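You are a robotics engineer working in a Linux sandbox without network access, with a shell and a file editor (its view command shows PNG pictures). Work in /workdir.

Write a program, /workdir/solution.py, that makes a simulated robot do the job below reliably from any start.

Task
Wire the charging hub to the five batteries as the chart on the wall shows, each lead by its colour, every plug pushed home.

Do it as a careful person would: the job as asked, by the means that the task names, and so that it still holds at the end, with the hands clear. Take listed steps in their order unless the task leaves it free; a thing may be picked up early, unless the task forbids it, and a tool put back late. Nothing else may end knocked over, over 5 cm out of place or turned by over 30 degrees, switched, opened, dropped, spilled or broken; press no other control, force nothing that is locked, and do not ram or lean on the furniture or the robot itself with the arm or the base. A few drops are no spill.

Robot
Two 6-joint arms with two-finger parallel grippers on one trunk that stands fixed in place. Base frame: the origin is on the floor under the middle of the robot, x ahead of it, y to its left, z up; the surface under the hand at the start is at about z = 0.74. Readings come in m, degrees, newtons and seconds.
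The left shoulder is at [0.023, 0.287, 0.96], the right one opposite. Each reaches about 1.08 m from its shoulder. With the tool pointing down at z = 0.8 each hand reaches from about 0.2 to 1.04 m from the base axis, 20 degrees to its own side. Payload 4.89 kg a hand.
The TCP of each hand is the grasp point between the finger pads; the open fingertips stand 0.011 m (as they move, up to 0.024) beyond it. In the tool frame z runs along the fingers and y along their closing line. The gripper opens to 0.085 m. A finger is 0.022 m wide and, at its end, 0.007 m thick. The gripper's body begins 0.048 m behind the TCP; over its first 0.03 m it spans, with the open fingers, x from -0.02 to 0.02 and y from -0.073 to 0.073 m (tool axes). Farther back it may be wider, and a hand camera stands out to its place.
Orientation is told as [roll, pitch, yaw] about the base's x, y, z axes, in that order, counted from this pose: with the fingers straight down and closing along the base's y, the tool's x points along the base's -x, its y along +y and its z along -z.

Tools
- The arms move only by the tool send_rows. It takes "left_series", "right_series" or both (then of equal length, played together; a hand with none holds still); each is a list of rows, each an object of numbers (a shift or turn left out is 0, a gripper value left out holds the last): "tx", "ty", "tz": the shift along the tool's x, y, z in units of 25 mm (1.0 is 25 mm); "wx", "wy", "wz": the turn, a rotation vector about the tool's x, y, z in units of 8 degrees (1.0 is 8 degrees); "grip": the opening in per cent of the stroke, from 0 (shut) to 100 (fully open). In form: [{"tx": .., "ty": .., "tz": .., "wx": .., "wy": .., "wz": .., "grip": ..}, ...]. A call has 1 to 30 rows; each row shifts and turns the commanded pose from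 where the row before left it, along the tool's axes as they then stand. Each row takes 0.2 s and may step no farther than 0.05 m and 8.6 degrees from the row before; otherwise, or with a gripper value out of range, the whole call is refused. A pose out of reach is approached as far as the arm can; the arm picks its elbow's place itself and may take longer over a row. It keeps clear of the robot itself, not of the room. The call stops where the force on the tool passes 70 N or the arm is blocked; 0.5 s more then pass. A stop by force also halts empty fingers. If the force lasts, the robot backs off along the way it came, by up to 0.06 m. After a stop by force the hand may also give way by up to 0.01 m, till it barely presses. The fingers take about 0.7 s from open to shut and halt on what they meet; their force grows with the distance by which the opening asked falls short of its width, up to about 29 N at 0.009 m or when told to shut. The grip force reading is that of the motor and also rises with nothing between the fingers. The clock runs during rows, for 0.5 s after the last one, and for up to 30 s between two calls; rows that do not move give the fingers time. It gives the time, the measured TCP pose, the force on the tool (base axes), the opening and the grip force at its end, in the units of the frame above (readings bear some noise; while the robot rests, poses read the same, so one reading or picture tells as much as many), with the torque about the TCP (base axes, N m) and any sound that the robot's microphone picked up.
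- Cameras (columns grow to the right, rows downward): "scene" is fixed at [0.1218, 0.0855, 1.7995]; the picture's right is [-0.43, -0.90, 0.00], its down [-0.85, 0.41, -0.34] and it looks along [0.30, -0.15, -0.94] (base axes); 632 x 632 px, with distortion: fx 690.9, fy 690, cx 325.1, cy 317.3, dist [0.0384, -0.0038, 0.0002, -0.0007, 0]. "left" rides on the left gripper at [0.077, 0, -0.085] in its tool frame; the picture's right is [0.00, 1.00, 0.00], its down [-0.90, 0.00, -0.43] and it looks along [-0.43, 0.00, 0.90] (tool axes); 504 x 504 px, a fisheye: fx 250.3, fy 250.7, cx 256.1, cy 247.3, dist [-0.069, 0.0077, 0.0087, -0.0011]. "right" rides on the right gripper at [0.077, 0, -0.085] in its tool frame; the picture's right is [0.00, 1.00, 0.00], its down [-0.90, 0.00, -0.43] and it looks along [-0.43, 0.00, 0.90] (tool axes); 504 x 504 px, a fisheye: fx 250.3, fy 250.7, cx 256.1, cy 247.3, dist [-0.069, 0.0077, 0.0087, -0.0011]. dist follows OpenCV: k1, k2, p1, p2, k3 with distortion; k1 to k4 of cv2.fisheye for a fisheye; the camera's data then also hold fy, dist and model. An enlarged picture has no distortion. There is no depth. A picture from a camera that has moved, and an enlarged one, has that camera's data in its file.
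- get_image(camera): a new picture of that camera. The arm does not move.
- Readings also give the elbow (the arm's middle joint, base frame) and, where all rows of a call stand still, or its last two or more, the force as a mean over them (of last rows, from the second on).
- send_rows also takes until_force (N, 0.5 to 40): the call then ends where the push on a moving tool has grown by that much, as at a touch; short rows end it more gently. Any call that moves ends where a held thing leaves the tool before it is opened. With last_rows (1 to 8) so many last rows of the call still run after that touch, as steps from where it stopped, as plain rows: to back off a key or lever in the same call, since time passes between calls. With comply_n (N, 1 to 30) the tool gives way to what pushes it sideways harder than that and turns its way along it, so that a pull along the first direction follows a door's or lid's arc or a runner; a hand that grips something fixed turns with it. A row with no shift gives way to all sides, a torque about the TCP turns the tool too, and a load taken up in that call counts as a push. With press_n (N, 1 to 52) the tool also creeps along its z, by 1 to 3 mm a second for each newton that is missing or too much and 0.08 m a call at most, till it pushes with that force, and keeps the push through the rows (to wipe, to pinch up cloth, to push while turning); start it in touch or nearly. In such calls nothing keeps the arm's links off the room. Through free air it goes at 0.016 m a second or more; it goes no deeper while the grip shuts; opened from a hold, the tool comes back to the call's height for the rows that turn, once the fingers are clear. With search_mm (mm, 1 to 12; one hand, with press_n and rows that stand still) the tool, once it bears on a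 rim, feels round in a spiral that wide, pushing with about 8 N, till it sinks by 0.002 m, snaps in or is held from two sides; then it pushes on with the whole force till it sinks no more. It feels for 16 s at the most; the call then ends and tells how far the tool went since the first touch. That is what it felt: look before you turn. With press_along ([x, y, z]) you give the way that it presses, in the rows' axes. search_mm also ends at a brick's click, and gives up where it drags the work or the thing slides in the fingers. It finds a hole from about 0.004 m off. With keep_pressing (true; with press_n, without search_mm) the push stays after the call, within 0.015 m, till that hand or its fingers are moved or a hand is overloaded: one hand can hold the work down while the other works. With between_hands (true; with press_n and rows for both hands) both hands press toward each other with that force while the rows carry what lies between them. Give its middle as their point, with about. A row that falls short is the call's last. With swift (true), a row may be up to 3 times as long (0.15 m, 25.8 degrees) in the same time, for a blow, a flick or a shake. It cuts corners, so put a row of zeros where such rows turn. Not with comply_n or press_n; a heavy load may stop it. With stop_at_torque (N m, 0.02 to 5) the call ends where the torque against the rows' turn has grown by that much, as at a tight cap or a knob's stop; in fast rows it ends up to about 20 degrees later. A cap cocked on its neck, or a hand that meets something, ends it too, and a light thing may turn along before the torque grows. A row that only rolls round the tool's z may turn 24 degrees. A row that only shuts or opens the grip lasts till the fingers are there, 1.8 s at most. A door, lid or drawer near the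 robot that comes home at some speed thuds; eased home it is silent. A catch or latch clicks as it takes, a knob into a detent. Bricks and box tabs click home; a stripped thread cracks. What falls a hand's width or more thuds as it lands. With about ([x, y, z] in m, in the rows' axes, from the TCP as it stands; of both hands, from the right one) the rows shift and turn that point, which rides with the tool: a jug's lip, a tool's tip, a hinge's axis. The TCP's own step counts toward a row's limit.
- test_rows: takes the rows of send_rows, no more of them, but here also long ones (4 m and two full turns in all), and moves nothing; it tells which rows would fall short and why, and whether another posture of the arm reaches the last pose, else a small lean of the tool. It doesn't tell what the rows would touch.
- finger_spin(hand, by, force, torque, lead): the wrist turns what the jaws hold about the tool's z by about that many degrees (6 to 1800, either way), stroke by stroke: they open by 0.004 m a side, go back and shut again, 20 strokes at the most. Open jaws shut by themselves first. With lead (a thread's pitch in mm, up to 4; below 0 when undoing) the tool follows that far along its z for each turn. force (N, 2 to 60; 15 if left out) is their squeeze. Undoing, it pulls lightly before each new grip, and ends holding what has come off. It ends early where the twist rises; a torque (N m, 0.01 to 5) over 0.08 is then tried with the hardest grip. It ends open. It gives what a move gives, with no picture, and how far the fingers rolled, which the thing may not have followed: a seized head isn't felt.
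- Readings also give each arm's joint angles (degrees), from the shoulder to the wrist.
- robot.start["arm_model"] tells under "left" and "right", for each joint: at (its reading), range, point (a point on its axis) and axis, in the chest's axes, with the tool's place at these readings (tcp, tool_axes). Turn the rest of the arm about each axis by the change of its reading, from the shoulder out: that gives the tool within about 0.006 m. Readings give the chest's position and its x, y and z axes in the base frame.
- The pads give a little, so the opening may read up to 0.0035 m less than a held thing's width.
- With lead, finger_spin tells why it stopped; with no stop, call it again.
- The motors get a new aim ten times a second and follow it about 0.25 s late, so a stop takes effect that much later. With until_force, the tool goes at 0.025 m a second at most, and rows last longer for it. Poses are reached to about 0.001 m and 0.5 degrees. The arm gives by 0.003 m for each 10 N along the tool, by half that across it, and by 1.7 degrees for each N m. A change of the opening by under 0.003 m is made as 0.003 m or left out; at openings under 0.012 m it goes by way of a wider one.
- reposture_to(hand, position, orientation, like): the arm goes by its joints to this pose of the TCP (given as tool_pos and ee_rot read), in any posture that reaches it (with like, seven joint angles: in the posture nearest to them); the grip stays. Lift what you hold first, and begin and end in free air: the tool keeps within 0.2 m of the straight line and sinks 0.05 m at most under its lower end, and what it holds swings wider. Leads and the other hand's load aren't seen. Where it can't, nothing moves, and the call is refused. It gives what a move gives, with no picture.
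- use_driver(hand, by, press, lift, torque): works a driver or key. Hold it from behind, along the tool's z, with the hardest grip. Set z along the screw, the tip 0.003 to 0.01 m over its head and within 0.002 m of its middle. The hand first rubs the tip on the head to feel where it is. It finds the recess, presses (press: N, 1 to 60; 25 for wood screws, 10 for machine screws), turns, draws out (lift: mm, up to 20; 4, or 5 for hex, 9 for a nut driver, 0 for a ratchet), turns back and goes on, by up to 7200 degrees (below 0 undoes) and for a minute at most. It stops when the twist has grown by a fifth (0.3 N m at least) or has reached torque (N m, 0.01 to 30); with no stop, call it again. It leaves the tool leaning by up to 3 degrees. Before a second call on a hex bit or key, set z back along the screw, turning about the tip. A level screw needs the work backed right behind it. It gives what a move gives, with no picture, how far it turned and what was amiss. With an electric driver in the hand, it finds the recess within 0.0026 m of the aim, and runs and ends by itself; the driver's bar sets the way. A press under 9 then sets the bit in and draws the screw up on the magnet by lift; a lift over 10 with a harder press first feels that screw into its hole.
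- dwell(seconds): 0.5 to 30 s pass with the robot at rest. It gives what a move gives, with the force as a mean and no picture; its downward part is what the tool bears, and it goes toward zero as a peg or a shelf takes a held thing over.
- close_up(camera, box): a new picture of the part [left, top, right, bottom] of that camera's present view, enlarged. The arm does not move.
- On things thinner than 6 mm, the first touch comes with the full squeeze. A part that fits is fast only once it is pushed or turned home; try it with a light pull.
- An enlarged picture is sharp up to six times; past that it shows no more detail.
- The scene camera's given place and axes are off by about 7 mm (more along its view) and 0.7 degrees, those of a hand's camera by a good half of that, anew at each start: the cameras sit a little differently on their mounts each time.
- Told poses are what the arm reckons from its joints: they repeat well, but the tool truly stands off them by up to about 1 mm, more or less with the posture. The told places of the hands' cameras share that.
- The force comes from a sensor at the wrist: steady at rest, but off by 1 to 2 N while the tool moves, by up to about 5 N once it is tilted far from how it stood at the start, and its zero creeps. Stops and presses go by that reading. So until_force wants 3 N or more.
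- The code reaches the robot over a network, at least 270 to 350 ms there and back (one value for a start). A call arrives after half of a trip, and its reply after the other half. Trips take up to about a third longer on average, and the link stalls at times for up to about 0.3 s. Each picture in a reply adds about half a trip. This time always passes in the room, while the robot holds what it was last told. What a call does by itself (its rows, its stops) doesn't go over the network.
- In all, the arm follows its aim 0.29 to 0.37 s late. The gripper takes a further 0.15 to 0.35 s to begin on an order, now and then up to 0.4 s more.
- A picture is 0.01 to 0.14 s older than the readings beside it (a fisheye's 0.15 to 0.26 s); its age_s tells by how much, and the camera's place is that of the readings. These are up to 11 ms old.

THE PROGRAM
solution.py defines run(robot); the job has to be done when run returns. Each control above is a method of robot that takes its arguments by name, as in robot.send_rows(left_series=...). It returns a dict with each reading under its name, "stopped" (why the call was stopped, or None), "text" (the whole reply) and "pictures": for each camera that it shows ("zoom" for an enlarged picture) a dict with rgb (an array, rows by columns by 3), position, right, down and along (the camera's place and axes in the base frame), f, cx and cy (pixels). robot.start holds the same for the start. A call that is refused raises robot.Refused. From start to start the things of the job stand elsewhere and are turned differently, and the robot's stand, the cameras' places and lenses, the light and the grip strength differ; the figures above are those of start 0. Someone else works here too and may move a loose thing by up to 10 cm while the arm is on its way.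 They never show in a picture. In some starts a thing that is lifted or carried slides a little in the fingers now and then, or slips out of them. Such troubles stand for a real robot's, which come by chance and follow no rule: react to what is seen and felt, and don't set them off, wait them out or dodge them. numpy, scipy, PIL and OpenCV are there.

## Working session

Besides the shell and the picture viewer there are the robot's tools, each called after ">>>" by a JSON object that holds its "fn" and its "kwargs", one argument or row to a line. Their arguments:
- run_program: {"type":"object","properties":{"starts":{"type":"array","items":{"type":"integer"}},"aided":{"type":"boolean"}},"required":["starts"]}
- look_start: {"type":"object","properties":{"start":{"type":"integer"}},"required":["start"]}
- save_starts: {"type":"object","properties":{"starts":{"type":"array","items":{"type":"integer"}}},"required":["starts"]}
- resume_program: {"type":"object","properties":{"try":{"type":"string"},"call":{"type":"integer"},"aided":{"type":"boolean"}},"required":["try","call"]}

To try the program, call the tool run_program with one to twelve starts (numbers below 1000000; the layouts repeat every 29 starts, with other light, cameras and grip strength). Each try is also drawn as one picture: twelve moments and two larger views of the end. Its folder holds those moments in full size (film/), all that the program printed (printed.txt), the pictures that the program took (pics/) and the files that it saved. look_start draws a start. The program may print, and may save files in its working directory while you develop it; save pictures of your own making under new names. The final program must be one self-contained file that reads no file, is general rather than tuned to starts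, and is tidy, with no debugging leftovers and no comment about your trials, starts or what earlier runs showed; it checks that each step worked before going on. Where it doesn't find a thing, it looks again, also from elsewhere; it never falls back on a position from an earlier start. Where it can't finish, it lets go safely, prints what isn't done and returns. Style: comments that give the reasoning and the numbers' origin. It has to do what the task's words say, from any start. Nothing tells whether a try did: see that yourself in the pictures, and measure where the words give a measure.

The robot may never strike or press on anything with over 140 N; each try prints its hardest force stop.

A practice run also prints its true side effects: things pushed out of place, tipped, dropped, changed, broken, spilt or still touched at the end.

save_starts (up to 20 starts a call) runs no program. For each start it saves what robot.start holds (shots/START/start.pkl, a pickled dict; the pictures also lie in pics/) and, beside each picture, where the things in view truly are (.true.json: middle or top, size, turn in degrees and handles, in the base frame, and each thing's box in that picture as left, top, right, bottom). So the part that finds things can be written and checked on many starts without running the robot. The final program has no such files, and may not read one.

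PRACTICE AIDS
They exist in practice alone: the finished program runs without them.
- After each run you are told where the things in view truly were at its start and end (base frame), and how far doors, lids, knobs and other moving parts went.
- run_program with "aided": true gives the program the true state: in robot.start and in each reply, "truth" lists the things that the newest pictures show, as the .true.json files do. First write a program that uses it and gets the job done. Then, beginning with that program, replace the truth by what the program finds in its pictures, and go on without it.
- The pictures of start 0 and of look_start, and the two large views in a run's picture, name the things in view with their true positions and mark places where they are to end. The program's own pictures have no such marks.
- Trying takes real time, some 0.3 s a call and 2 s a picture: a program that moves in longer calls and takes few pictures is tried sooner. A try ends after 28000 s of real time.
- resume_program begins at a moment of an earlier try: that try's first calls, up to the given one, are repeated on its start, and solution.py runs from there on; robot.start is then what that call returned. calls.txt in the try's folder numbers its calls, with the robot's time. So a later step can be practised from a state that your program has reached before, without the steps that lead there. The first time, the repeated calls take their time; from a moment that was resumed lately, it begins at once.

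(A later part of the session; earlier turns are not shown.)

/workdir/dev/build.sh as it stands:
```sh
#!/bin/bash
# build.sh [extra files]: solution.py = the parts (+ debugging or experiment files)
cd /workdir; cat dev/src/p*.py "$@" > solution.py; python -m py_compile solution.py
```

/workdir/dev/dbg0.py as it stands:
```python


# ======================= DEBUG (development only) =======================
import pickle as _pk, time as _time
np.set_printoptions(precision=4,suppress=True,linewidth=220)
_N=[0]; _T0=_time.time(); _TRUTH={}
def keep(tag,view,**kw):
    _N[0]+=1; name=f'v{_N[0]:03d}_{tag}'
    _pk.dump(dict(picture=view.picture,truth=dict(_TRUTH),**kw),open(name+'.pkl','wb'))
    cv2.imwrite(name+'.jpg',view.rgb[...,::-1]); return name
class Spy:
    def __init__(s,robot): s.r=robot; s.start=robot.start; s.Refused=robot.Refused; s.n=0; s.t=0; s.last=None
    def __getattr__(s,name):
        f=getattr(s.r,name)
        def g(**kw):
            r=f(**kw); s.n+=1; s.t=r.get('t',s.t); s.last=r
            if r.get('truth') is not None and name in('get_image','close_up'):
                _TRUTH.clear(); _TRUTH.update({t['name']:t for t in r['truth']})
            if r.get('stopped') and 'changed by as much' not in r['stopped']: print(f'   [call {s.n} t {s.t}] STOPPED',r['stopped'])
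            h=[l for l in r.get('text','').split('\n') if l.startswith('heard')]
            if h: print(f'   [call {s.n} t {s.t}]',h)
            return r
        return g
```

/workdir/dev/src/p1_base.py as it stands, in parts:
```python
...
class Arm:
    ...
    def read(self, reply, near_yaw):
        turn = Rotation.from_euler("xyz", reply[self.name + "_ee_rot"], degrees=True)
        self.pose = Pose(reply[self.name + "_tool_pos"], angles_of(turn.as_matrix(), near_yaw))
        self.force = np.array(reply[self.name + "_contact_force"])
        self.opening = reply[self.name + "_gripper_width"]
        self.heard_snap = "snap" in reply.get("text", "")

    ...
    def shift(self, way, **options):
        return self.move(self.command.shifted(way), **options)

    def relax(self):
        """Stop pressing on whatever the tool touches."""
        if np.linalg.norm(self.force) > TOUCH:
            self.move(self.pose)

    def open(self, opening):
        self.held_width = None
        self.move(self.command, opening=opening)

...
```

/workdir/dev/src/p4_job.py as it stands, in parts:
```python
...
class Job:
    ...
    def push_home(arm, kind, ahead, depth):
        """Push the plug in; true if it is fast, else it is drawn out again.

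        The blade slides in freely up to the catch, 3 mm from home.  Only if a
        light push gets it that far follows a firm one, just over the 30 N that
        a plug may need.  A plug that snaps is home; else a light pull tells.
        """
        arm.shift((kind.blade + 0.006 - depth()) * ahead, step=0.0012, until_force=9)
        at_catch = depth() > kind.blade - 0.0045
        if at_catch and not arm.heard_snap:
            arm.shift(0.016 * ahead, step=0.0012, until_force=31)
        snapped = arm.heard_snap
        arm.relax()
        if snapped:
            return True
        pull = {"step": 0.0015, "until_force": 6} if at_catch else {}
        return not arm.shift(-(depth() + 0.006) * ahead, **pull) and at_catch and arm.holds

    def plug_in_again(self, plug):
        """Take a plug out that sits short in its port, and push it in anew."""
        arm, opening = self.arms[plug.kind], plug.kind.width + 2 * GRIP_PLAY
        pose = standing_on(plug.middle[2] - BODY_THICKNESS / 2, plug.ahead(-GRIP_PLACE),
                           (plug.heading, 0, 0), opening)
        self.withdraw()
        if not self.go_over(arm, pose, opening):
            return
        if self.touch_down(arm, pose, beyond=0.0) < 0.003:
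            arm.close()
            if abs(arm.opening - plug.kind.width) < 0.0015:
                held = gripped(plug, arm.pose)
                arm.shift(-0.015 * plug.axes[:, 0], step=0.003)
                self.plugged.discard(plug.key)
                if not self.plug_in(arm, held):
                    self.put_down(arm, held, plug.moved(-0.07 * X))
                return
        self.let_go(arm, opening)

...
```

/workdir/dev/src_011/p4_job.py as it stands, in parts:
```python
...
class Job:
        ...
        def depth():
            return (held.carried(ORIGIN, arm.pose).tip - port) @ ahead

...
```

```bash
cd /workdir && python - <<'EOF'
p='dev/src/p4_job.py'; s=open(p).read()
a=s.index('        """Push the plug in; true if it is fast'); b=s.index('    def plug_in_again')
s=s[:a]+'''        """Push the plug in; true if it is fast, else it is drawn out again.

        Only if a light push gets the blade into the port follows a firm one,
        just over the 30 N that a plug may need.  A plug that snaps is home; if
        none is heard, it must be deep enough and stand a light pull.
        """
        arm.shift((kind.blade + 0.006 - depth()) * ahead, step=0.0012, until_force=12)
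        if depth() > 0.001 and not arm.heard_snap:
            arm.shift(0.016 * ahead, step=0.0012, until_force=31)
        snapped = arm.heard_snap
        arm.relax()
        if snapped:
            return True
        deep = depth() > kind.blade - 0.0015
        pull = {"step": 0.0015, "until_force": 6} if deep else {}
        return not arm.shift(-(depth() + 0.006) * ahead, **pull) and deep and arm.holds

'''+s[b:]
open(p,'w').write(s)
EOF
cat > dev/pushes.py <<'EOF'
import sys,re
for f in sys.argv[1:]:
  print('==',f); line=''
  for l in open(f+'/log.txt'):
    if 'plug_in l' in l or 'plug_in r' in l: line=l[:12]+re.search(r'<(\w+ \w+)',l).group(1)+' '+re.search(r'a\[.*\]',l).group(0)+': '
    elif 'plug_in ->' in l: print(line,l.split('->')[1].strip())
    elif 'snap' in l: line+='SNAP '
    else:
        m=re.search(r' ([\d.]+) (False|True) tip \[\s*(\S+)\s+(\S+)\s+([^\]\s]+)',l[12:])
        if m: f=m.group(1); line+= (f'(ref {m.group(3)}) ' if f=='4.0000' else f'{f}N:{m.group(3)} ')
EOF
cat > dev/brief.sh <<'EOF'
#!/bin/bash
# brief.sh run : the log without the routine lines
grep -vE " tip \[|  port |heard: snap|work_on ->|put_down ->|moved \[" /workdir/runs/$1/log.txt | sed -E 's/ +/ /g; s/0000//g; s/true yaw/ty/; s/\[ /[/g' | cut -c1-${2:-170}
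EOF
chmod +x dev/brief.sh; dev/build.sh dev/dbg0.py dev/dbg.py
```

```text
(no output)
```

>>> {"fn": "run_program", "kwargs": {
  "starts": [3,23,27,8],
  "aided": true
}}

```text
start 3: the program ran to its end; ended at 586 s after 368 calls; force stops 1, the hardest at 70 N; side effects: none; picture: runs/013_start3/film.png
truly, at the start (base frame, m): red lead middle [0.354, 0.098, 0.743]; red wide plug middle [0.269, 0.359, 0.744], turned 19.0 degrees; red small plug middle [0.429, -0.165, 0.745], turned -169.0 degrees; blue lead middle [0.238, -0.135, 0.742]; blue wide plug middle [0.24, 0.14, 0.744], turned 0.0 degrees; blue small plug middle [0.237, -0.408, 0.744], turned 180.0 degrees; yellow lead middle [0.412, 0.014, 0.742]; yellow wide plug middle [0.424, 0.286, 0.744], turned -2.0 degrees; yellow small plug middle [0.392, -0.254, 0.744], turned -173.0 degrees; green lead middle [0.346, -0.063, 0.742]; green wide plug middle [0.307, 0.208, 0.744], turned 8.0 degrees; green small plug middle [0.384, -0.334, 0.744], turned -172.0 degrees; orange lead middle [0.262, 0.016, 0.743]; orange wide plug middle [0.334, 0.27, 0.746], turned -42.0 degrees; orange small plug middle [0.245, -0.255, 0.744], turned 174.0 degrees
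truly, at the end (base frame, m): red lead middle [0.329, -0.018, 0.753]; red wide plug middle [0.426, 0.171, 0.776], turned -90.0 degrees; red small plug middle [0.425, -0.215, 0.776], turned -90.0 degrees; blue lead middle [0.296, -0.009, 0.755]; blue wide plug middle [0.426, 0.133, 0.776], turned -90.0 degrees; blue small plug middle [0.425, -0.103, 0.776], turned -90.0 degrees; yellow lead middle [0.337, -0.109, 0.755]; yellow wide plug middle [0.426, 0.095, 0.776], turned -90.0 degrees; yellow small plug middle [0.425, -0.325, 0.776], turned -95.0 degrees; green lead middle [0.302, -0.034, 0.752]; green wide plug middle [0.426, 0.057, 0.776], turned -90.0 degrees; green small plug middle [0.425, -0.159, 0.776], turned -90.0 degrees; orange lead middle [0.3, -0.116, 0.755]; orange wide plug middle [0.426, 0.019, 0.776], turned -90.0 degrees; orange small plug middle [0.425, -0.271, 0.776], turned -90.0 degrees
home 10 steps 23 drags 4 tows 2 putdowns 1 tips 0 snaps 10 pops 0 failedmoves 2 real 1388
   [call 134 t 206.3] STOPPED stopped in row 9 (right hand): the force on the tool passed its limit at 70 N (the readings are from after the stop); the commanded pose is 
   [call 283 t 458.6] STOPPED stopped in row 3 (right hand): the held thing left the tool; the commanded pose is now the measured one

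start 23: the program ran to its end; ended at 1022 s after 631 calls; force stops 0; side effects: none; picture: runs/013_start23/film.png
truly, at the start (base frame, m): red lead middle [0.413, -0.169, 0.742]; red wide plug middle [0.422, 0.105, 0.744], turned -2.0 degrees; red small plug middle [0.404, -0.442, 0.744], turned 178.0 degrees; blue lead middle [0.222, -0.16, 0.742]; blue wide plug middle [0.23, 0.114, 0.744], turned -3.0 degrees; blue small plug middle [0.215, -0.433, 0.744], turned 178.0 degrees; yellow lead middle [0.371, -0.038, 0.742]; yellow wide plug middle [0.392, 0.236, 0.744], turned -4.0 degrees; yellow small plug middle [0.35, -0.31, 0.744], turned 176.0 degrees; green lead middle [0.313, -0.196, 0.743]; green wide plug middle [0.247, 0.066, 0.745], turned 29.0 degrees; green small plug middle [0.337, -0.468, 0.744], turned -176.0 degrees; orange lead middle [0.291, -0.02, 0.742]; orange wide plug middle [0.324, 0.252, 0.744], turned -7.0 degrees; orange small plug middle [0.259, -0.291, 0.744], turned 173.0 degrees
truly, at the end (base frame, m): red lead middle [0.342, -0.06, 0.75]; red wide plug middle [0.426, 0.122, 0.776], turned -93.0 degrees; red small plug middle [0.425, -0.265, 0.776], turned -90.0 degrees; blue lead middle [0.297, -0.049, 0.755]; blue wide plug middle [0.427, 0.083, 0.776], turned -90.0 degrees; blue small plug middle [0.425, -0.153, 0.776], turned -90.0 degrees; yellow lead middle [0.339, -0.166, 0.754]; yellow wide plug middle [0.426, 0.045, 0.776], turned -90.0 degrees; yellow small plug middle [0.425, -0.377, 0.776], turned -90.0 degrees; green lead middle [0.294, -0.122, 0.754]; green wide plug middle [0.426, 0.007, 0.776], turned -90.0 degrees; green small plug middle [0.425, -0.209, 0.776], turned -90.0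 degrees; orange lead middle [0.302, -0.162, 0.756]; orange wide plug middle [0.426, -0.031, 0.776], turned -90.0 degrees; orange small plug middle [0.425, -0.321, 0.776], turned -90.0 degrees
home 10 steps 40 drags 9 tows 9 putdowns 5 tips 5 snaps 11 pops 1 failedmoves 0 real 2361

start 27: the program ran to its end; ended at 845 s after 603 calls; force stops 0; side effects: none; picture: runs/013_start27/film.png
truly, at the start (base frame, m): red lead middle [0.421, 0.057, 0.742]; red wide plug middle [0.43, 0.332, 0.744], turned -2.0 degrees; red small plug middle [0.426, -0.215, 0.744], turned -172.0 degrees; blue lead middle [0.219, -0.081, 0.742]; blue wide plug middle [0.219, 0.194, 0.744], turned 0.0 degrees; blue small plug middle [0.219, -0.354, 0.744], turned -180.0 degrees; yellow lead middle [0.393, -0.028, 0.742]; yellow wide plug middle [0.361, 0.245, 0.744], turned 7.0 degrees; yellow small plug middle [0.425, -0.299, 0.744], turned -173.0 degrees; green lead middle [0.312, -0.176, 0.742]; green wide plug middle [0.291, 0.098, 0.744], turned 4.0 degrees; green small plug middle [0.332, -0.449, 0.744], turned -176.0 degrees; orange lead middle [0.263, 0.034, 0.742]; orange wide plug middle [0.277, 0.308, 0.744], turned -3.0 degrees; orange small plug middle [0.249, -0.239, 0.744], turned 177.0 degrees
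truly, at the end (base frame, m): red lead middle [0.327, -0.066, 0.754]; red wide plug middle [0.427, 0.121, 0.776], turned -90.0 degrees; red small plug middle [0.425, -0.265, 0.776], turned -90.0 degrees; blue lead middle [0.262, -0.09, 0.748]; blue wide plug middle [0.426, 0.083, 0.776], turned -90.0 degrees; blue small plug middle [0.218, -0.349, 0.744], turned -178.0 degrees; yellow lead middle [0.343, -0.164, 0.752]; yellow wide plug middle [0.427, 0.045, 0.776], turned -90.0 degrees; yellow small plug middle [0.425, -0.377, 0.776], turned -90.0 degrees; green lead middle [0.296, -0.128, 0.756]; green wide plug middle [0.426, 0.007, 0.776], turned -90.0 degrees; green small plug middle [0.425, -0.209, 0.776], turned -90.0 degrees; orange lead middle [0.3, -0.169, 0.754]; orange wide plug middle [0.427, -0.031, 0.776], turned -90.0 degrees; orange small plug middle [0.425, -0.321, 0.776], turned -90.0 degrees
home 9 steps 70 drags 56 tows 52 putdowns 0 tips 0 snaps 9 pops 0 failedmoves 0 real 1622
Stopped early: some plugs could not be found, gripped or pushed home.
Not done: the blue lead's small plug is not known to be home.

start 8: the program ran to its end; ended at 673 s after 421 calls; force stops 2, the hardest at 70 N; side effects: none; picture: runs/013_start8/film.png
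truly, at the start (base frame, m): red lead middle [0.401, 0.193, 0.742]; red wide plug middle [0.402, 0.467, 0.744], turned 0.0 degrees; red small plug middle [0.401, -0.08, 0.744], turned 180.0 degrees; blue lead middle [0.208, 0.01, 0.742]; blue wide plug middle [0.208, 0.285, 0.744], turned 0.0 degrees; blue small plug middle [0.208, -0.263, 0.744], turned -180.0 degrees; yellow lead middle [0.423, 0.027, 0.742]; yellow wide plug middle [0.417, 0.302, 0.744], turned 1.0 degrees; yellow small plug middle [0.429, -0.246, 0.744], turned -179.0 degrees; green lead middle [0.339, 0.058, 0.742]; green wide plug middle [0.358, 0.332, 0.744], turned -4.0 degrees; green small plug middle [0.319, -0.214, 0.744], turned 176.0 degrees; orange lead middle [0.321, 0.131, 0.742]; orange wide plug middle [0.327, 0.406, 0.744], turned -1.0 degrees; orange small plug middle [0.314, -0.142, 0.744], turned 179.0 degrees
truly, at the end (base frame, m): red lead middle [0.361, 0.09, 0.752]; red wide plug middle [0.426, 0.271, 0.776], turned -90.0 degrees; red small plug middle [0.425, -0.115, 0.776], turned -89.0 degrees; blue lead middle [0.32, 0.07, 0.757]; blue wide plug middle [0.426, 0.233, 0.776], turned -90.0 degrees; blue small plug middle [0.425, -0.003, 0.776], turned -90.0 degrees; yellow lead middle [0.364, -0.023, 0.753]; yellow wide plug middle [0.426, 0.195, 0.776], turned -90.0 degrees; yellow small plug middle [0.425, -0.227, 0.776], turned -90.0 degrees; green lead middle [0.293, 0.043, 0.752]; green wide plug middle [0.426, 0.157, 0.776], turned -90.0 degrees; green small plug middle [0.425, -0.059, 0.775], turned -90.0 degrees; orange lead middle [0.332, 0.008, 0.753]; orange wide plug middle [0.426, 0.119, 0.776], turned -89.0 degrees; orange small plug middle [0.425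, -0.171, 0.776], turned 89.0 degrees
home 10 steps 33 drags 13 tows 9 putdowns 1 tips 1 snaps 11 pops 1 failedmoves 2 real 1624
   [call 350 t 565.1] STOPPED stopped in row 4 (right hand): the force on the tool passed its limit at 70 N (the readings are from after the stop); the commanded pose is 
   [call 365 t 588.5] STOPPED stopped in row 6 (right hand): the force on the tool passed its limit at 70 N (the readings are from after the stop); the commanded pose is
```

```bash
cd /workdir; dev/brief.sh 013_start3 | cut -c1-220; python dev/pushes.py runs/013_start*
```

```text
 23 20.3 find_ports -> None ([0.4411 0.1691 0.7774 0.4398 0.0172 0.7774], [0.4408 -0.1018 0.7755 0.4406 -0.3258 0.7755]) ([0.0004 0.0014 -0.001 -0.0036 -0.0053 0.0147], [
 29 29.0 find_chart -> None bA b2 gB g4 oD o5 rC r1 yE y3 
 32 32.5 survey v021 real 83 rW(-172,356,108) rS(-12,-165,-75) oW(-109,267,48) oS(-196,-255,-96) yW(-18,282,87) yS(-51,-254,-84) gW(-135,206,96) gS(-58,-334,-81) bW(-203,
 32 32.5 work_on <red small [428.2 -164.8 746.4] a[-75. 0. -0.]>
 34 32.5 survey v023 real 90 rW(-172,356,108) rS(-13,-165,-78) oW(-108,267,45) oS(-196,-255,-93) yW(-18,282,87) yS(-51,-253,-84) gW(-135,205,96) gS(-58,-334,-81) bW(-203,
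 34 32.5 work_on <yellow wide [422.9 282.4 746.4] a[87. 0. -0.]>
 37 40.8 loose v024_examine <yellow wide [424.5 285.1 744.9] a[87.2 0. 0.4]> 0.8900 err [0.5 -1.4 0.9] ty 88. tilt 90 (0.7400, 0.7490)
 40 46.8 touch_down -> 0.0002 left <[424.2 279.1 764.4] [87.2 0. 0. ]>
 41 48.2 close -> 0.0173 35. z 0.4000
 42 49.8 plug_in left <yellow wide [6.4 0. -19.9] a[0. 0. 0.4]>
 52 68.4 plug_in -> True
 55 70.3 survey v027 real 184 rW(-172,357,108) rS(-13,-166,-72) oW(-109,268,48) oS(-196,-255,-93) yS(-50,-257,-96) gW(-135,206,96) gS(-58,-334,-81) bW(-203,138,90) bS(-20
 55 70.3 work_on <red small [427.3 -165.6 746.4] a[-72. 0. -0.]>
 55 70.3 drag_out <red small [427.3 -165.6 746.4] a[-72. 0. -0.]>
 59 80.4 touch_down -> 0.0001 right <[420.2 -165.6 773.4] [0. 0. 0.]>
 61 86.4 drag_out -> True
 64 88.5 survey v029 real 223 rW(-172,359,111) rS(-34,-167,-78) oW(-109,268,48) oS(-196,-255,-96) yS(-49,-258,-96) gW(-135,206,96) gS(-58,-334,-81) bW(-203,137,90) bS(-20
 64 88.5 work_on <orange wide [332. 267.6 746.4] a[48. 0. -0.]>
 67 93.3 loose v030_examine <orange wide [334.2 269.3 744.9] a[47.8 -0.1 -3.1]> 0.9000 err [-0.1 -1. -1.1] ty 48. tilt 85 (0.7390, 0.7520)
 70 99.3 touch_down -> 0.0002 left <[330.2 264.9 764.4] [47.8 0. 0. ]>
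 71 100.8 close -> 0.0169 35.3000 z 0.4000
 72 102.5 plug_in left <orange wide [5.7 0. -19.9] a[0. -0.1 -3.2]>
 82 120.1 plug_in -> True
 85 122.4 survey v033 real 302 rW(-172,359,111) rS(-34,-167,-78) oS(-195,-254,-93) yS(-49,-258,-96) gW(-135,206,96) gS(-58,-334,-81) bW(-206,135,78) bS(-204,-408,-90) 
 85 122.4 work_on <blue wide [235. 134.8 746.4] a[78. 0. -0.]>
 88 127.7 loose v034_examine <blue wide [236.9 136.4 744.8] a[78.6 0.1 -0.7]> 0.8700 err [-0.2 -1.1 0.9] ty 79. tilt 90 (0.7400, 0.7490)
 91 133.8 touch_down -> -0.0001 left <[235.7 130.5 764.4] [78.6 0. 0. ]>
 92 135.2 close -> 0.0169 34.3000 z 0.1000
 93 136.7 plug_in left <blue wide [6.1 0. -19.7] a[0. -0.1 -0.7]>
 103 155.0 plug_in -> True
 106 156.9 survey v037 real 386 rW(-172,359,111) rS(-34,-167,-78) oS(-195,-254,-90) yS(-49,-258,-96) gW(-135,206,96) gS(-58,-334,-81) bS(-207,-326,-93) 
 106 156.9 work_on <blue small [233.4 -325.5 746.4] a[-93. 0. -0.]>
 109 163.3 loose v038_examine <blue small [233.5 -326.2 744.8] a[-91.3 0.1 0.5]> 0.8700 err [-0.5 1.8 0.8] ty -91. tilt 90 (0.7400, 0.7490)
 112 169.3 touch_down -> -0.0005 right <[237.2 -313.3 768.9] [-91.3 -8. 27. ]>
 113 170.8 close -> 0.0137 35.1000 z 4.1000
 114 172.2 plug_in right <blue small [1.3 -0.5 -27.5] a[0. 4.1 -26.6]>
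 124 190.8 plug_in -> True
 127 193.1 survey v041 real 451 rW(-172,359,111) rS(-34,-168,-81) oS(-197,-254,-93) yS(-50,-258,-96) gW(-135,206,96) gS(-58,-334,-81) 
 127 193.1 work_on <red small [406.1 -167.6 746.4] a[-81. 0. -0.]>
 129 193.1 survey v043 real 455 rW(-172,359,111) rS(-34,-167,-81) oS(-197,-254,-93) yS(-50,-258,-96) gW(-135,206,96) gS(-58,-334,-81) 
 129 193.1 work_on <red small [406.1 -167.3 746.4] a[-81. 0. -0.]>
 129 193.1 drag_out <red small [406.1 -167.3 746.4] a[-81. 0. -0.]>
 133 203.7 touch_down -> -0. right <[409.1 -167.3 773.4] [0. 0. 0.]>
 [call 134 t 206.3] STOPPED stopped in row 9 (right hand): the force on the tool passed its limit at 70 N (the readings are from after the stop); the commanded pose is no
 134 206.3 MOVE FAILED drag_out right <[384.5 -167.4 773.6] [0.1 0.1 -0. ]> <[366.1 -167.4 770.9] [0. 0. -0.]> [-0.5 -0.1 1. ]
 135 207.8 drag_out -> True
 138 209.8 survey v045 real 479 rW(-172,359,111) rS(-44,-169,-84) oS(-196,-255,-93) yS(-51,-259,-90) gW(-135,206,96) gS(-58,-334,-81) 
 138 209.8 work_on <green wide [305.8 205.9 746.4] a[96. 0. -0.]>
 141 215.7 loose v046_examine <green wide [307.1 208. 744.9] a[95.8 0. -0.4]> 0.8900 err [-0.8 -0.5 0.9] ty 96. tilt 90 (0.7400, 0.7490)
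 144 221.4 touch_down -> 0.0035 left <[307.7 202. 764.4] [95.8 0. 0. ]>
 145 222.8 close -> 0.0173 35.5000 z 3.8000
 146 224.3 plug_in left <green wide [6.1 0. -23.3] a[0. -0. -0.1]>
 156 243.1 plug_in -> True
 159 245.1 survey v049 real 593 rW(-172,360,111) rS(-42,-168,-81) oS(-197,-255,-81) yS(-51,-260,-93) gS(-60,-316,-81) 
 159 245.1 work_on <yellow small [389.2 -259.6 746.4] a[-93. 0. -0.]>
 162 251.3 loose v050_examine <yellow small [390.7 -260.2 744.9] a[-89.8 0.3 -0.3]> 0.8700 err [-0.3 1.8 0.9] ty -90. tilt 90 (0.7400, 0.7490)
 165 255.9 survey v052 real 614 rW(-172,360,111) rS(-42,-168,-81) oS(-197,-256,-81) yS(-51,-260,-90) gS(-61,-316,-84) 
 165 255.9 work_on <yellow small [389.2 -259.8 746.4] a[-90. 0. -0.]>
 165 255.9 drag_out <yellow small [389.2 -259.8 746.4] a[-90. 0. -0.]>
 169 264.9 touch_down -> -0.0001 right <[392.2 -259.8 773.4] [0. 0. 0.]>
 171 268.7 drag_out -> True
 174 270.4 survey v054 real 640 rW(-172,360,111) rS(-43,-169,-81) oS(-197,-256,-81) yS(-63,-261,-96) gS(-64,-317,-75) 
 174 270.4 work_on <yellow small [377.8 -260.6 746.4] a[-96. 0. -0.]>
 177 277.0 loose v055_examine <yellow small [378.4 -261.2 744.9] a[-96.9 0.5 0.4]> 0.8800 err [-0.3 1.7 0.9] ty -97. tilt 90 (0.7400, 0.7490)
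 180 281.6 survey v057 real 660 rW(-172,360,111) rS(-43,-169,-81) oS(-197,-255,-81) yS(-63,-260,-99) gS(-64,-317,-75) 
 180 281.6 work_on <yellow small [377.1 -260.5 746.4] a[-99. 0. -0.]>
 180 281.6 drag_out <yellow small [377.1 -260.5 746.4] a[-99. 0. -0.]>
 184 290.5 touch_down -> -0.0001 right <[380.1 -260.5 773.4] [0. 0. 0.]>
 186 293.7 drag_out -> True
 189 295.4 survey v059 real 689 rW(-172,360,111) rS(-43,-169,-81) oS(-197,-255,-81) yS(-66,-261,-99) gS(-66,-317,-75) 
 189 295.4 work_on <red wide [268.8 359.7 746.4] a[111. 0. -0.]>
 192 301.9 loose v060_examine <red wide [268.2 361.6 744.9] a[112. 0.2 0.8]> 0.8900 err [-0.7 -0.9 0.9] ty 112. tilt 90 (0.7400, 0.7490)
 195 308.0 touch_down -> -0.0005 left <[274.7 354.3 768.7] [112. 8. 14.]>
 196 309.6 close -> 0.0176 34.9000 z 4.
 197 311.1 plug_in left <red wide [2.9 0.2 -25.1] a[0. -4. -13.]>
 206 330.2 plug_in -> True
 209 331.9 survey v063 real 773 rS(-37,-173,-72) oS(-197,-255,-81) yS(-61,-273,-105) gS(-66,-318,-75) 
 209 331.9 work_on <red small [403.4 -173.1 746.4] a[-72. 0. -0.]>
 211 331.9 survey v065 real 779 rS(-37,-173,-69) oS(-197,-255,-81) yS(-61,-273,-105) gS(-66,-318,-75) 
 211 331.9 work_on <yellow small [379.4 -272.7 746.4] a[-105. 0. -0.]>
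 214 340.5 loose v066_examine <yellow small [380.4 -273.6 744.9] a[-103. 0.4 0.1]> 0.8800 err [-0.2 1.4 0.9] ty -103. tilt 90 (0.7400, 0.7490)
 217 345.5 survey v068 real 796 rS(-37,-173,-69) oS(-197,-255,-81) yS(-61,-273,-102) gS(-66,-318,-75) 
 217 345.5 work_on <red small [403.5 -172.6 746.4] a[-69. 0. -0.]>
 217 345.5 tow <red small [403.5 -172.6 746.4] a[-69. 0. -0.]>
 224 357.9 touch_down -> 0.0006 left <[357.3 -30. 764.4] [-77. 0. 0.]>
 225 359.6 close -> 0.0029 34.5000 z 0.8000
 229 369.9 tow -> True
 232 372.4 survey v071 real 882 rS(-92,-142,-33) oS(-197,-255,-78) yS(-57,-252,-75) gS(-85,-269,-63) 
 232 372.4 work_on <yellow small [383.6 -251.6 746.4] a[-75. 0. -0.]>
 232 372.4 tow <yellow small [383.6 -251.6 746.4] a[-75. 0. -0.]>
 238 383.3 touch_down -> 0.0001 right <[373.6 -209.6 764.4] [-71. 0. 0.]>
 239 384.8 close -> 0.0029 35.3000 z 0.1000
 243 393.0 tow -> True
 246 396.1 survey v074 real 941 rS(-101,-122,-15) oS(-197,-255,-78) yS(-76,-198,-66) gS(-92,-258,-57) 
 246 396.1 work_on <yellow small [365.1 -198.1 746.4] a[-66. 0. -0.]>
 249 401.4 loose v075_examine <yellow small [366.4 -198.4 744.8] a[-65.6 0. -0.6]> 0.8800 err [-1.5 1.4 0.9] ty -66. tilt 90 (0.7400, 0.7490)
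 252 407.3 touch_down -> 0.0002 right <[363.9 -192.9 764.4] [-65.6 0. 0. ]>
 253 408.8 close -> 0.0133 35.1000 z 0.5000
 254 410.3 plug_in right <yellow small [5.8 0. -20.1] a[0. -0.1 -0.6]>
 272 443.9 plug_in -> True
 275 445.6 survey v079 real 1064 rS(-62,-154,-30) oS(-197,-256,-78) gS(-90,-264,-51) 
 275 445.6 work_on <green small [350.8 -263.9 746.4] a[-51. 0. -0.]>
 278 450.2 loose v080_examine <green small [351.6 -262.9 744.9] a[-47.3 -0.1 -1.3]> 0.8200 err [-0.8 1.5 0.9] ty -47. tilt 90 (0.7400, 0.7490)
 281 455.7 touch_down -> 0.0034 right <[347.5 -258.5 764.4] [-47.3 0. 0. ]>
 282 457.1 close -> 0.0133 34.5000 z 3.8000
 [call 283 t 458.6] STOPPED stopped in row 3 (right hand): the held thing left the tool; the commanded pose is now the measured one
 283 458.6 MOVE FAILED close_on right <[336.9 -247. 864.8] [-47.2 0.3 0.1]> <[337.6 -247.6 865.4] [-47.3 -0.1 0.1]> [-0.2 -0.5 0. ]
 283 458.6 plug_in right <green small [5.5 -0. -23.4] a[0. 0. -1.5]>
 283 458.6 plug_in -> False
 283 458.6 put_down right <green small [5.5 -0. -23.4] a[0. 0. -1.5]> <green small [350.8 -263.9 746.4] a[-51. 0. -0.]>
 288 463.9 survey v082 real 1107 rS(-63,-153,-27) oS(-198,-255,-78) gS(-91,-259,-48) 
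 288 463.9 work_on <red small [377.7 -153.4 746.4] a[-27. 0. -0.]>
 291 467.9 loose v083_examine <red small [380.6 -152. 744.9] a[-26. 0. -0.5]> 0.8800 err [-0.2 1.8 -0.1] ty -26. tilt 89 (0.7400, 0.7500)
 294 473.7 touch_down -> 0.0002 right <[375.2 -149.4 764.4] [-26. 0. 0.]>
 295 475.4 close -> 0.0130 34.9000 z 0.5000
 296 476.9 plug_in right <red small [6.2 0. -20. ] a[0. -0.1 -0.5]>
 315 509.7 plug_in -> True
 318 511.6 survey v087 real 1213 oS(-198,-256,-81) gS(-91,-259,-48) 
 318 511.6 work_on <green small [349.7 -258.8 746.4] a[-48. 0. -0.]>
 321 515.9 loose v088_examine <green small [351.2 -258. 744.9] a[-45.3 0. -1.3]> 0.8800 err [-1.2 1.4 0.9] ty -45. tilt 90 (0.7400, 0.7490)
 324 521.4 touch_down -> 0.0034 right <[347. -253.7 764.4] [-45.3 0. 0. ]>
 325 522.9 close -> 0.0133 34.1000 z 3.8000
 326 524.4 plug_in right <green small [5.6 0. -23.3] a[0. -0. -1.1]>
 335 540.3 plug_in -> True
 338 542.4 survey v091 real 1300 oS(-197,-255,-78) 
 338 542.4 work_on <orange small [243.2 -255.4 746.4] a[-78. 0. -0.]>
 341 547.5 loose v092_examine <orange small [243.4 -256.5 744.9] a[-78.8 -0.7 0.7]> 0.8800 err [-1. 1.5 0.8] ty -79. tilt 90 (0.7400, 0.7490)
 344 553.5 touch_down -> -0.0004 right <[247.4 -249.6 767.5] [-78.8 -13. 0. ]>
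 345 555.0 close -> 0.0140 34.4000 z 2.6000
 346 556.5 plug_in right <orange small [6. 0. -22.6] a[0. 6.5 0.9]>
 355 573.6 plug_in -> True
 355 573.6 inspect
 367 577.8 inspect -> ()
== runs/013_start23
  40   52.2 yellow small a[0.  0.  0.3]: 12N:4.3 SNAP 31N:8.1  True
  60   88.6 yellow wide a[ 0.  0. -1.]: 12N:5.7 SNAP 31N:10.3  True
  93  149.0 orange wide a[ 0.  -0.  -0.3]: 12N:6. SNAP 31N:10.2  True
 167  277.7 green small a[ 0.  -0.   0.5]: 12N:2.5 SNAP 31N:6.5  True
 187  313.7 green wide a[ 0.  -0.1 -2.1]: 12N:5.9 SNAP 31N:10.7  True
 208  351.5 red wide a[0.  2.7 0.1]: 12N:6. SNAP 31N:10.5  True
 264  448.6 red small a[ 0.  -0.  -1.5]: 12N:1.4 SNAP 31N:7.  True
 305  517.6 orange small a[ 0.  -0.  -0.4]: 12N:2. SNAP 31N:6.7  True
 326  552.1 blue wide a[ 0.  -2.8 -1.6]: 12N:5. SNAP 31N:9.7  True
 564  917.2 blue small a[ 0.   0.  -4.7]: 12N:4.4 SNAP 31N:7.8  True
 598  971.8 blue wide a[0.  0.  0.4]: 12N:4.2 31N:4.4 (ref 2.) 12N:2.3 SNAP 31N:9.1  True
== runs/013_start27
  51   71.1 green wide a[ 0.  -0.1 -0.1]: 12N:5. SNAP 31N:10.  True
  74  110.6 red wide a[ 0.   0.  -0.3]: 12N:5.8 SNAP 31N:10.8  True
 117  185.9 yellow small a[ 0.  -3.7 -0.4]: 12N:3.6 SNAP 31N:9.5  True
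 138  222.6 yellow wide a[ 0.   0.  -0.7]: 12N:5.4 SNAP 31N:10.5  True
 160  262.6 green small a[0.  3.7 0.5]: 12N:0.9 (ref -1.) 12N:1.7 SNAP 31N:7.2  True
 189  311.1 orange small a[ 0.   3.5 -0.4]: 12N:2.8 SNAP 31N:8.1  True
 210  347.2 orange wide a[ 0.  -0.  -0.4]: 12N:5.5 SNAP 31N:11.1  True
 231  384.6 blue wide a[ 0.  -2.7 -1. ]: 12N:4.7 SNAP 31N:9.8  True
 261  438.2 red small a[ 0.  -3.5  0.2]: 12N:2.7 SNAP 31N:8.2  True
== runs/013_start3
  42   49.8 yellow wide a[0.  0.  0.4]: 12N:5.2 SNAP 31N:10.4  True
  72  102.5 orange wide a[ 0.  -0.1 -3.2]: 12N:6.5 SNAP 31N:11.2  True
  93  136.7 blue wide a[ 0.  -0.1 -0.7]: 12N:5.9 SNAP 31N:10.2  True
 114  172.2 blue small a[  0.    4.1 -26.6]: 12N:3.3 SNAP 31N:7.8  True
 146  224.3 green wide a[ 0.  -0.  -0.1]: 12N:6. SNAP 31N:11.3  True
 197  311.1 red wide a[  0.  -4. -13.]: 12N:5.8 SNAP 31N:10.3  True
 254  410.3 yellow small a[ 0.  -0.1 -0.6]: 12N:0.8 (ref -0.6) 12N:3. SNAP 31N:6.9  True
 283  458.6 green small a[ 0.   0.  -1.5]:  False
 296  476.9 red small a[ 0.  -0.1 -0.5]: 12N:-1.4 (ref 0.1) 12N:3.4 SNAP 31N:6.6  True
 326  524.4 green small a[ 0.  -0.  -1.1]: 12N:2.6 SNAP 31N:7.1  True
 346  556.5 orange small a[0.  6.5 0.9]: 12N:2.8 SNAP 31N:6.9  True
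== runs/013_start8
  42   51.5 green wide a[ 0.   0.  -0.6]: 12N:6. SNAP 31N:10.6  True
  71  104.1 orange wide a[ 0.  -2.9  0.6]: 12N:6.5 SNAP 31N:11.1  True
 117  185.0 orange small a[ 0.   0.1 -0.2]: 12N:2.9 SNAP 31N:7.1  True
 137  219.1 red small a[ 0.  -6.5  0.4]: 12N:0.8 (ref -0.1) 12N:3.1 SNAP 31N:6.8  True
 165  264.0 green small a[ 0.   0.  -0.8]: 12N:0.5 (ref -0.1) 12N:2.5 SNAP 31N:6.8  True
 204  326.7 yellow wide a[0.  0.  0.2]: 12N:3.2 SNAP 31N:9.9  True
 225  361.4 red wide a[ 0.  -0.   0.3]: 12N:6.2 SNAP 31N:10.7  True
 257  420.0 blue small a[  0.    4.  -12.6]: 12N:2.6 SNAP 31N:7.3  True
 288  472.2 yellow small a[ 0.  -6.5  0.6]: 12N:1.4 SNAP 31N:7.1  True
 377  605.9 blue small a[ 0.  -0.1 -7. ]: 12N:4.9 SNAP 31N:8.7  True
 399  642.0 blue wide a[ 0.   0.  -1.1]: 12N:5.5 SNAP 31N:10.3  True
```

```bash
cd /workdir && dev/brief.sh 013_start27 130 | sed -n '1,200p' | grep -v survey | awk 'NR<75' ; dev/brief.sh 013_start27 200 | tail -22
```

```text
 23 22.4 find_ports -> None ([0.4428 0.1198 0.7767 0.4424 -0.0322 0.7767], [0.4418 -0.1531 0.7757 0.4402 -0.3771 0.7757]) ([-0.001
 29 31.3 find_chart -> None bA b2 gB g4 oD o5 rC r1 yE y3 
 32 34.9 work_on <yellow small [423.9 -301.2 746.2] a[-84. 0. -0.]>
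 34 34.9 work_on <yellow small [423.9 -301. 746.2] a[-84. 0. -0.]>
 34 34.9 drag_out <yellow small [423.9 -301. 746.2] a[-84. 0. -0.]>
 38 46.4 touch_down -> -0.0001 right <[420.5 -301. 773.2] [0. 0. 0.]>
 40 52.5 drag_out -> True
 43 54.4 work_on <green wide [291.6 94.9 746.2] a[93. 0. -0.]>
 46 61.8 loose v026_examine <green wide [291.9 97.4 744.6] a[94.2 0. -0.4]> 0.8900 err [0.9 -1.1 0.6] ty 94. tilt 90 (0.7400, 0.74
 49 68.0 touch_down -> -0.0001 left <[292.3 91.4 764.2] [94.2 0. 0. ]>
 50 69.5 close -> 0.0171 25.9000 z 0.2000
 51 71.1 plug_in left <green wide [5.7 0. -19.8] a[0. -0.1 -0.1]>
 61 90.6 plug_in -> True
 64 92.8 work_on <yellow small [408.7 -302.3 746.2] a[-87. 0. -0.]>
 66 92.8 work_on <red wide [430.1 329.8 746.2] a[87. 0. -0.]>
 69 101.1 loose v032_examine <red wide [431.1 332.3 744.6] a[87.7 -0.1 -0.3]> 0.8900 err [1.1 -0.2 0.6] ty 88. tilt 90 (0.7400, 0.
 72 107.2 touch_down -> 0. left <[430.8 326.3 764.2] [87.7 0. 0. ]>
 73 108.8 close -> 0.0167 26.4000 z 0.3000
 74 110.6 plug_in left <red wide [6.4 0. -19.9] a[0. 0. -0.3]>
 84 130.0 plug_in -> True
 87 131.8 work_on <red small [425.6 -221.4 746.2] a[-99. 0. -0.]>
 89 131.8 work_on <red small [425.5 -221.3 746.2] a[-99. 0. -0.]>
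 89 131.8 drag_out <red small [425.5 -221.3 746.2] a[-99. 0. -0.]>
 93 143.4 touch_down -> 0. right <[420.5 -221.3 773.2] [0. 0. 0.]>
 95 149.5 drag_out -> True
 98 151.7 work_on <red small [413.1 -223.4 746.2] a[-105. 0. -0.]>
 100 151.7 work_on <yellow small [407.4 -301.6 746.2] a[-81. 0. -0.]>
 100 151.7 drag_out <yellow small [407.4 -301.6 746.2] a[-81. 0. -0.]>
 104 162.6 touch_down -> -0.0002 right <[410.4 -301.6 773.2] [0. 0. 0.]>
 106 167.8 drag_out -> True
 109 169.6 work_on <yellow small [389.4 -302.1 746.2] a[-93. 0. -0.]>
 112 176.3 loose v044_examine <yellow small [389.6 -303.3 744.6] a[-91.9 0.2 -0.4]> 0.8700 err [-0.4 -0.3 0.6] ty -92. tilt 90 (0.
 115 182.6 touch_down -> -0.0004 right <[387.1 -297.2 766.1] [-91.9 7.2 0. ]>
 116 184.3 close -> 0.0137 25.5000 z 1.8000
 117 185.9 plug_in right <yellow small [6.2 0. -21.5] a[0. -3.7 -0.4]>
 127 205.3 plug_in -> True
 130 207.1 work_on <yellow wide [354. 99. 746.2] a[84. 0. -0.]>
 133 213.2 loose v048_examine <yellow wide [355.3 102.1 744.6] a[83.3 -0. -0.8]> 0.8900 err [1.2 -0.4 0.6] ty 83. tilt 90 (0.7400,
 136 219.2 touch_down -> -0.0001 left <[354.6 96.1 764.2] [83.3 0. 0. ]>
 137 221.0 close -> 0.0171 25.6000 z 0.1000
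 138 222.6 plug_in left <yellow wide [5.9 -0. -19.7] a[0. 0. -0.7]>
 149 245.4 plug_in -> True
 152 247.4 work_on <green small [330.4 -446.2 746.2] a[-87. 0. -0.]>
 155 253.3 loose v052_examine <green small [331.4 -447. 744.6] a[-86.4 -0.6 0.5]> 0.8800 err [-0.7 0. 0.6] ty -86. tilt 90 (0.7400
 158 259.4 touch_down -> -0.0004 right <[333.7 -440.8 766.1] [-86.4 -7.2 0. ]>
 159 261.0 close -> 0.0137 25.8000 z 1.5000
 160 262.6 plug_in right <green small [5.5 0. -21.2] a[0. 3.7 0.5]>
 178 293.0 plug_in -> True
 181 295.2 work_on <orange small [249. -239.2 746.2] a[-90. 0. -0.]>
 184 301.0 loose v057_examine <orange small [248.4 -240.9 744.6] a[-89.5 -0.4 -0.5]> 0.8800 err [-0.6 0.1 0.6] ty -89. tilt 90 (0.
 187 307.4 touch_down -> -0.0003 right <[251. -234.9 766.1] [-89.5 -7.2 0. ]>
 188 309.5 close -> 0.0137 25.9000 z 1.6000
 189 311.1 plug_in right <orange small [6.1 -0. -21.4] a[0. 3.5 -0.4]>
 199 330.1 plug_in -> True
 202 331.9 work_on <orange wide [267.3 142.5 746.2] a[87. 0. -0.]>
 205 337.8 loose v061_examine <orange wide [268.4 144.6 744.6] a[86.1 0.1 -0.4]> 0.8900 err [1.4 -0.9 0.6] ty 86. tilt 90 (0.7400,
 208 344.0 touch_down -> 0. left <[268. 138.6 764.2] [86.1 0. 0. ]>
 209 345.6 close -> 0.0171 25.4000 z 0.3000
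 210 347.2 plug_in left <orange wide [5.7 0. -19.9] a[0. -0. -0.4]>
 220 366.9 plug_in -> True
 223 369.3 work_on <blue wide [219.6 192.6 746.2] a[90. 0. -0.]>
 226 374.9 loose v065_examine <blue wide [219.8 193.7 744.6] a[90. 0.3 -0.7]> 0.8900 err [0.8 -0.8 0.6] ty 90. tilt 90 (0.7400, 0.
 229 381.4 touch_down -> -0.0005 left <[221.8 187.7 765.9] [90. 5.5 0. ]>
 230 383.0 close -> 0.0175 26. z 1.2000
 231 384.6 plug_in left <blue wide [5.7 0. -21. ] a[0. -2.7 -1. ]>
 241 404.1 plug_in -> True
 244 406.1 work_on <red small [421.4 -256.2 746.2] a[-51. 0. -0.]>
 244 406.1 drag_out <red small [421.4 -256.2 746.2] a[-51. 0. -0.]>
 248 415.6 touch_down -> 0. right <[420.5 -256.2 773.2] [0. 0. 0.]>
 250 421.6 drag_out -> True
 253 423.6 work_on <red small [387.7 -262.4 746.2] a[-57. 0. -0.]>
 256 429.0 loose v071_examine <red small [389.1 -261.9 744.6] a[-58.3 0.6 0.2]> 0.8800 err [-1. -0.2 0.6] ty -58. tilt 90 (0.7400,
 259 435.0 touch_down -> -0.0002 right <[383.6 -258.2 766.1] [-58.3 7.2 0. ]>
 260 436.6 close -> 0.0137 25.9000 z 1.8000
 577 817.3 NO REACH left <[221. -340.6 768.2] [-90. -8. 14.]> (row 5, 6 (row 5: the arm would meet the other arm; short by 0.092 m and 15.0 degrees; no clear posture reaches the last pose from here; i
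 578 817.3 NO REACH left <[221. -337.2 768.6] [-90. -8. 27.]> (row 5, 6 (row 5: the arm would meet the other arm; short by 0.071 m and 13.0 degrees; no clear posture reaches the last pose from here; i
 581 820.6 survey v176 real 1582 bS(-224,-349,-90) 
 581 820.6 work_on <blue small [218. -349.4 746.2] a[-90. 0. -0.]>
 581 820.6 drag_out <blue small [218. -349.4 746.2] a[-90. 0. -0.]>
 581 820.6 drag_out -> False
 581 820.6 tow <blue small [218. -349.4 746.2] a[-90. 0. -0.]>
 581 820.6 tow -> False
 583 824.4 NO REACH left <[221.1 -340.7 768.2] [-90. -8. 14.]> (row 5, 6 (row 5: the arm would meet the other arm; short by 0.092 m and 15.0 degrees; no clear posture reaches the last pose from here; 
 584 824.4 NO REACH left <[221.1 -337.3 768.6] [-90. -8. 27.]> (row 5, 6 (row 5: the arm would meet the other arm; short by 0.071 m and 13.0 degrees; no clear posture reaches the last pose from here; 
 587 827.6 survey v178 real 1591 bS(-224,-349,-90) 
 587 827.6 work_on <blue small [217.9 -349.3 746.2] a[-90. 0. -0.]>
 587 827.6 drag_out <blue small [217.9 -349.3 746.2] a[-90. 0. -0.]>
 587 827.6 drag_out -> False
 587 827.6 tow <blue small [217.9 -349.3 746.2] a[-90. 0. -0.]>
 587 827.6 tow -> False
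 589 831.4 NO REACH left <[221. -340.5 768.2] [-90. -8. 14.]> (row 5, 6 (row 5: the arm would meet the other arm; short by 0.092 m and 15.0 degrees; no clear posture reaches the last pose from here; i
 590 831.4 NO REACH left <[221. -337.1 768.6] [-90. -8. 27.]> (row 5, 6 (row 5: the arm would meet the other arm; short by 0.071 m and 13.0 degrees; no clear posture reaches the last pose from here; i
 590 831.4 inspect
 602 836.3 inspect -> ()
Stopped early: some plugs could not be found, gripped or pushed home.
Not done: the blue lead's small plug is not known to be home.
```

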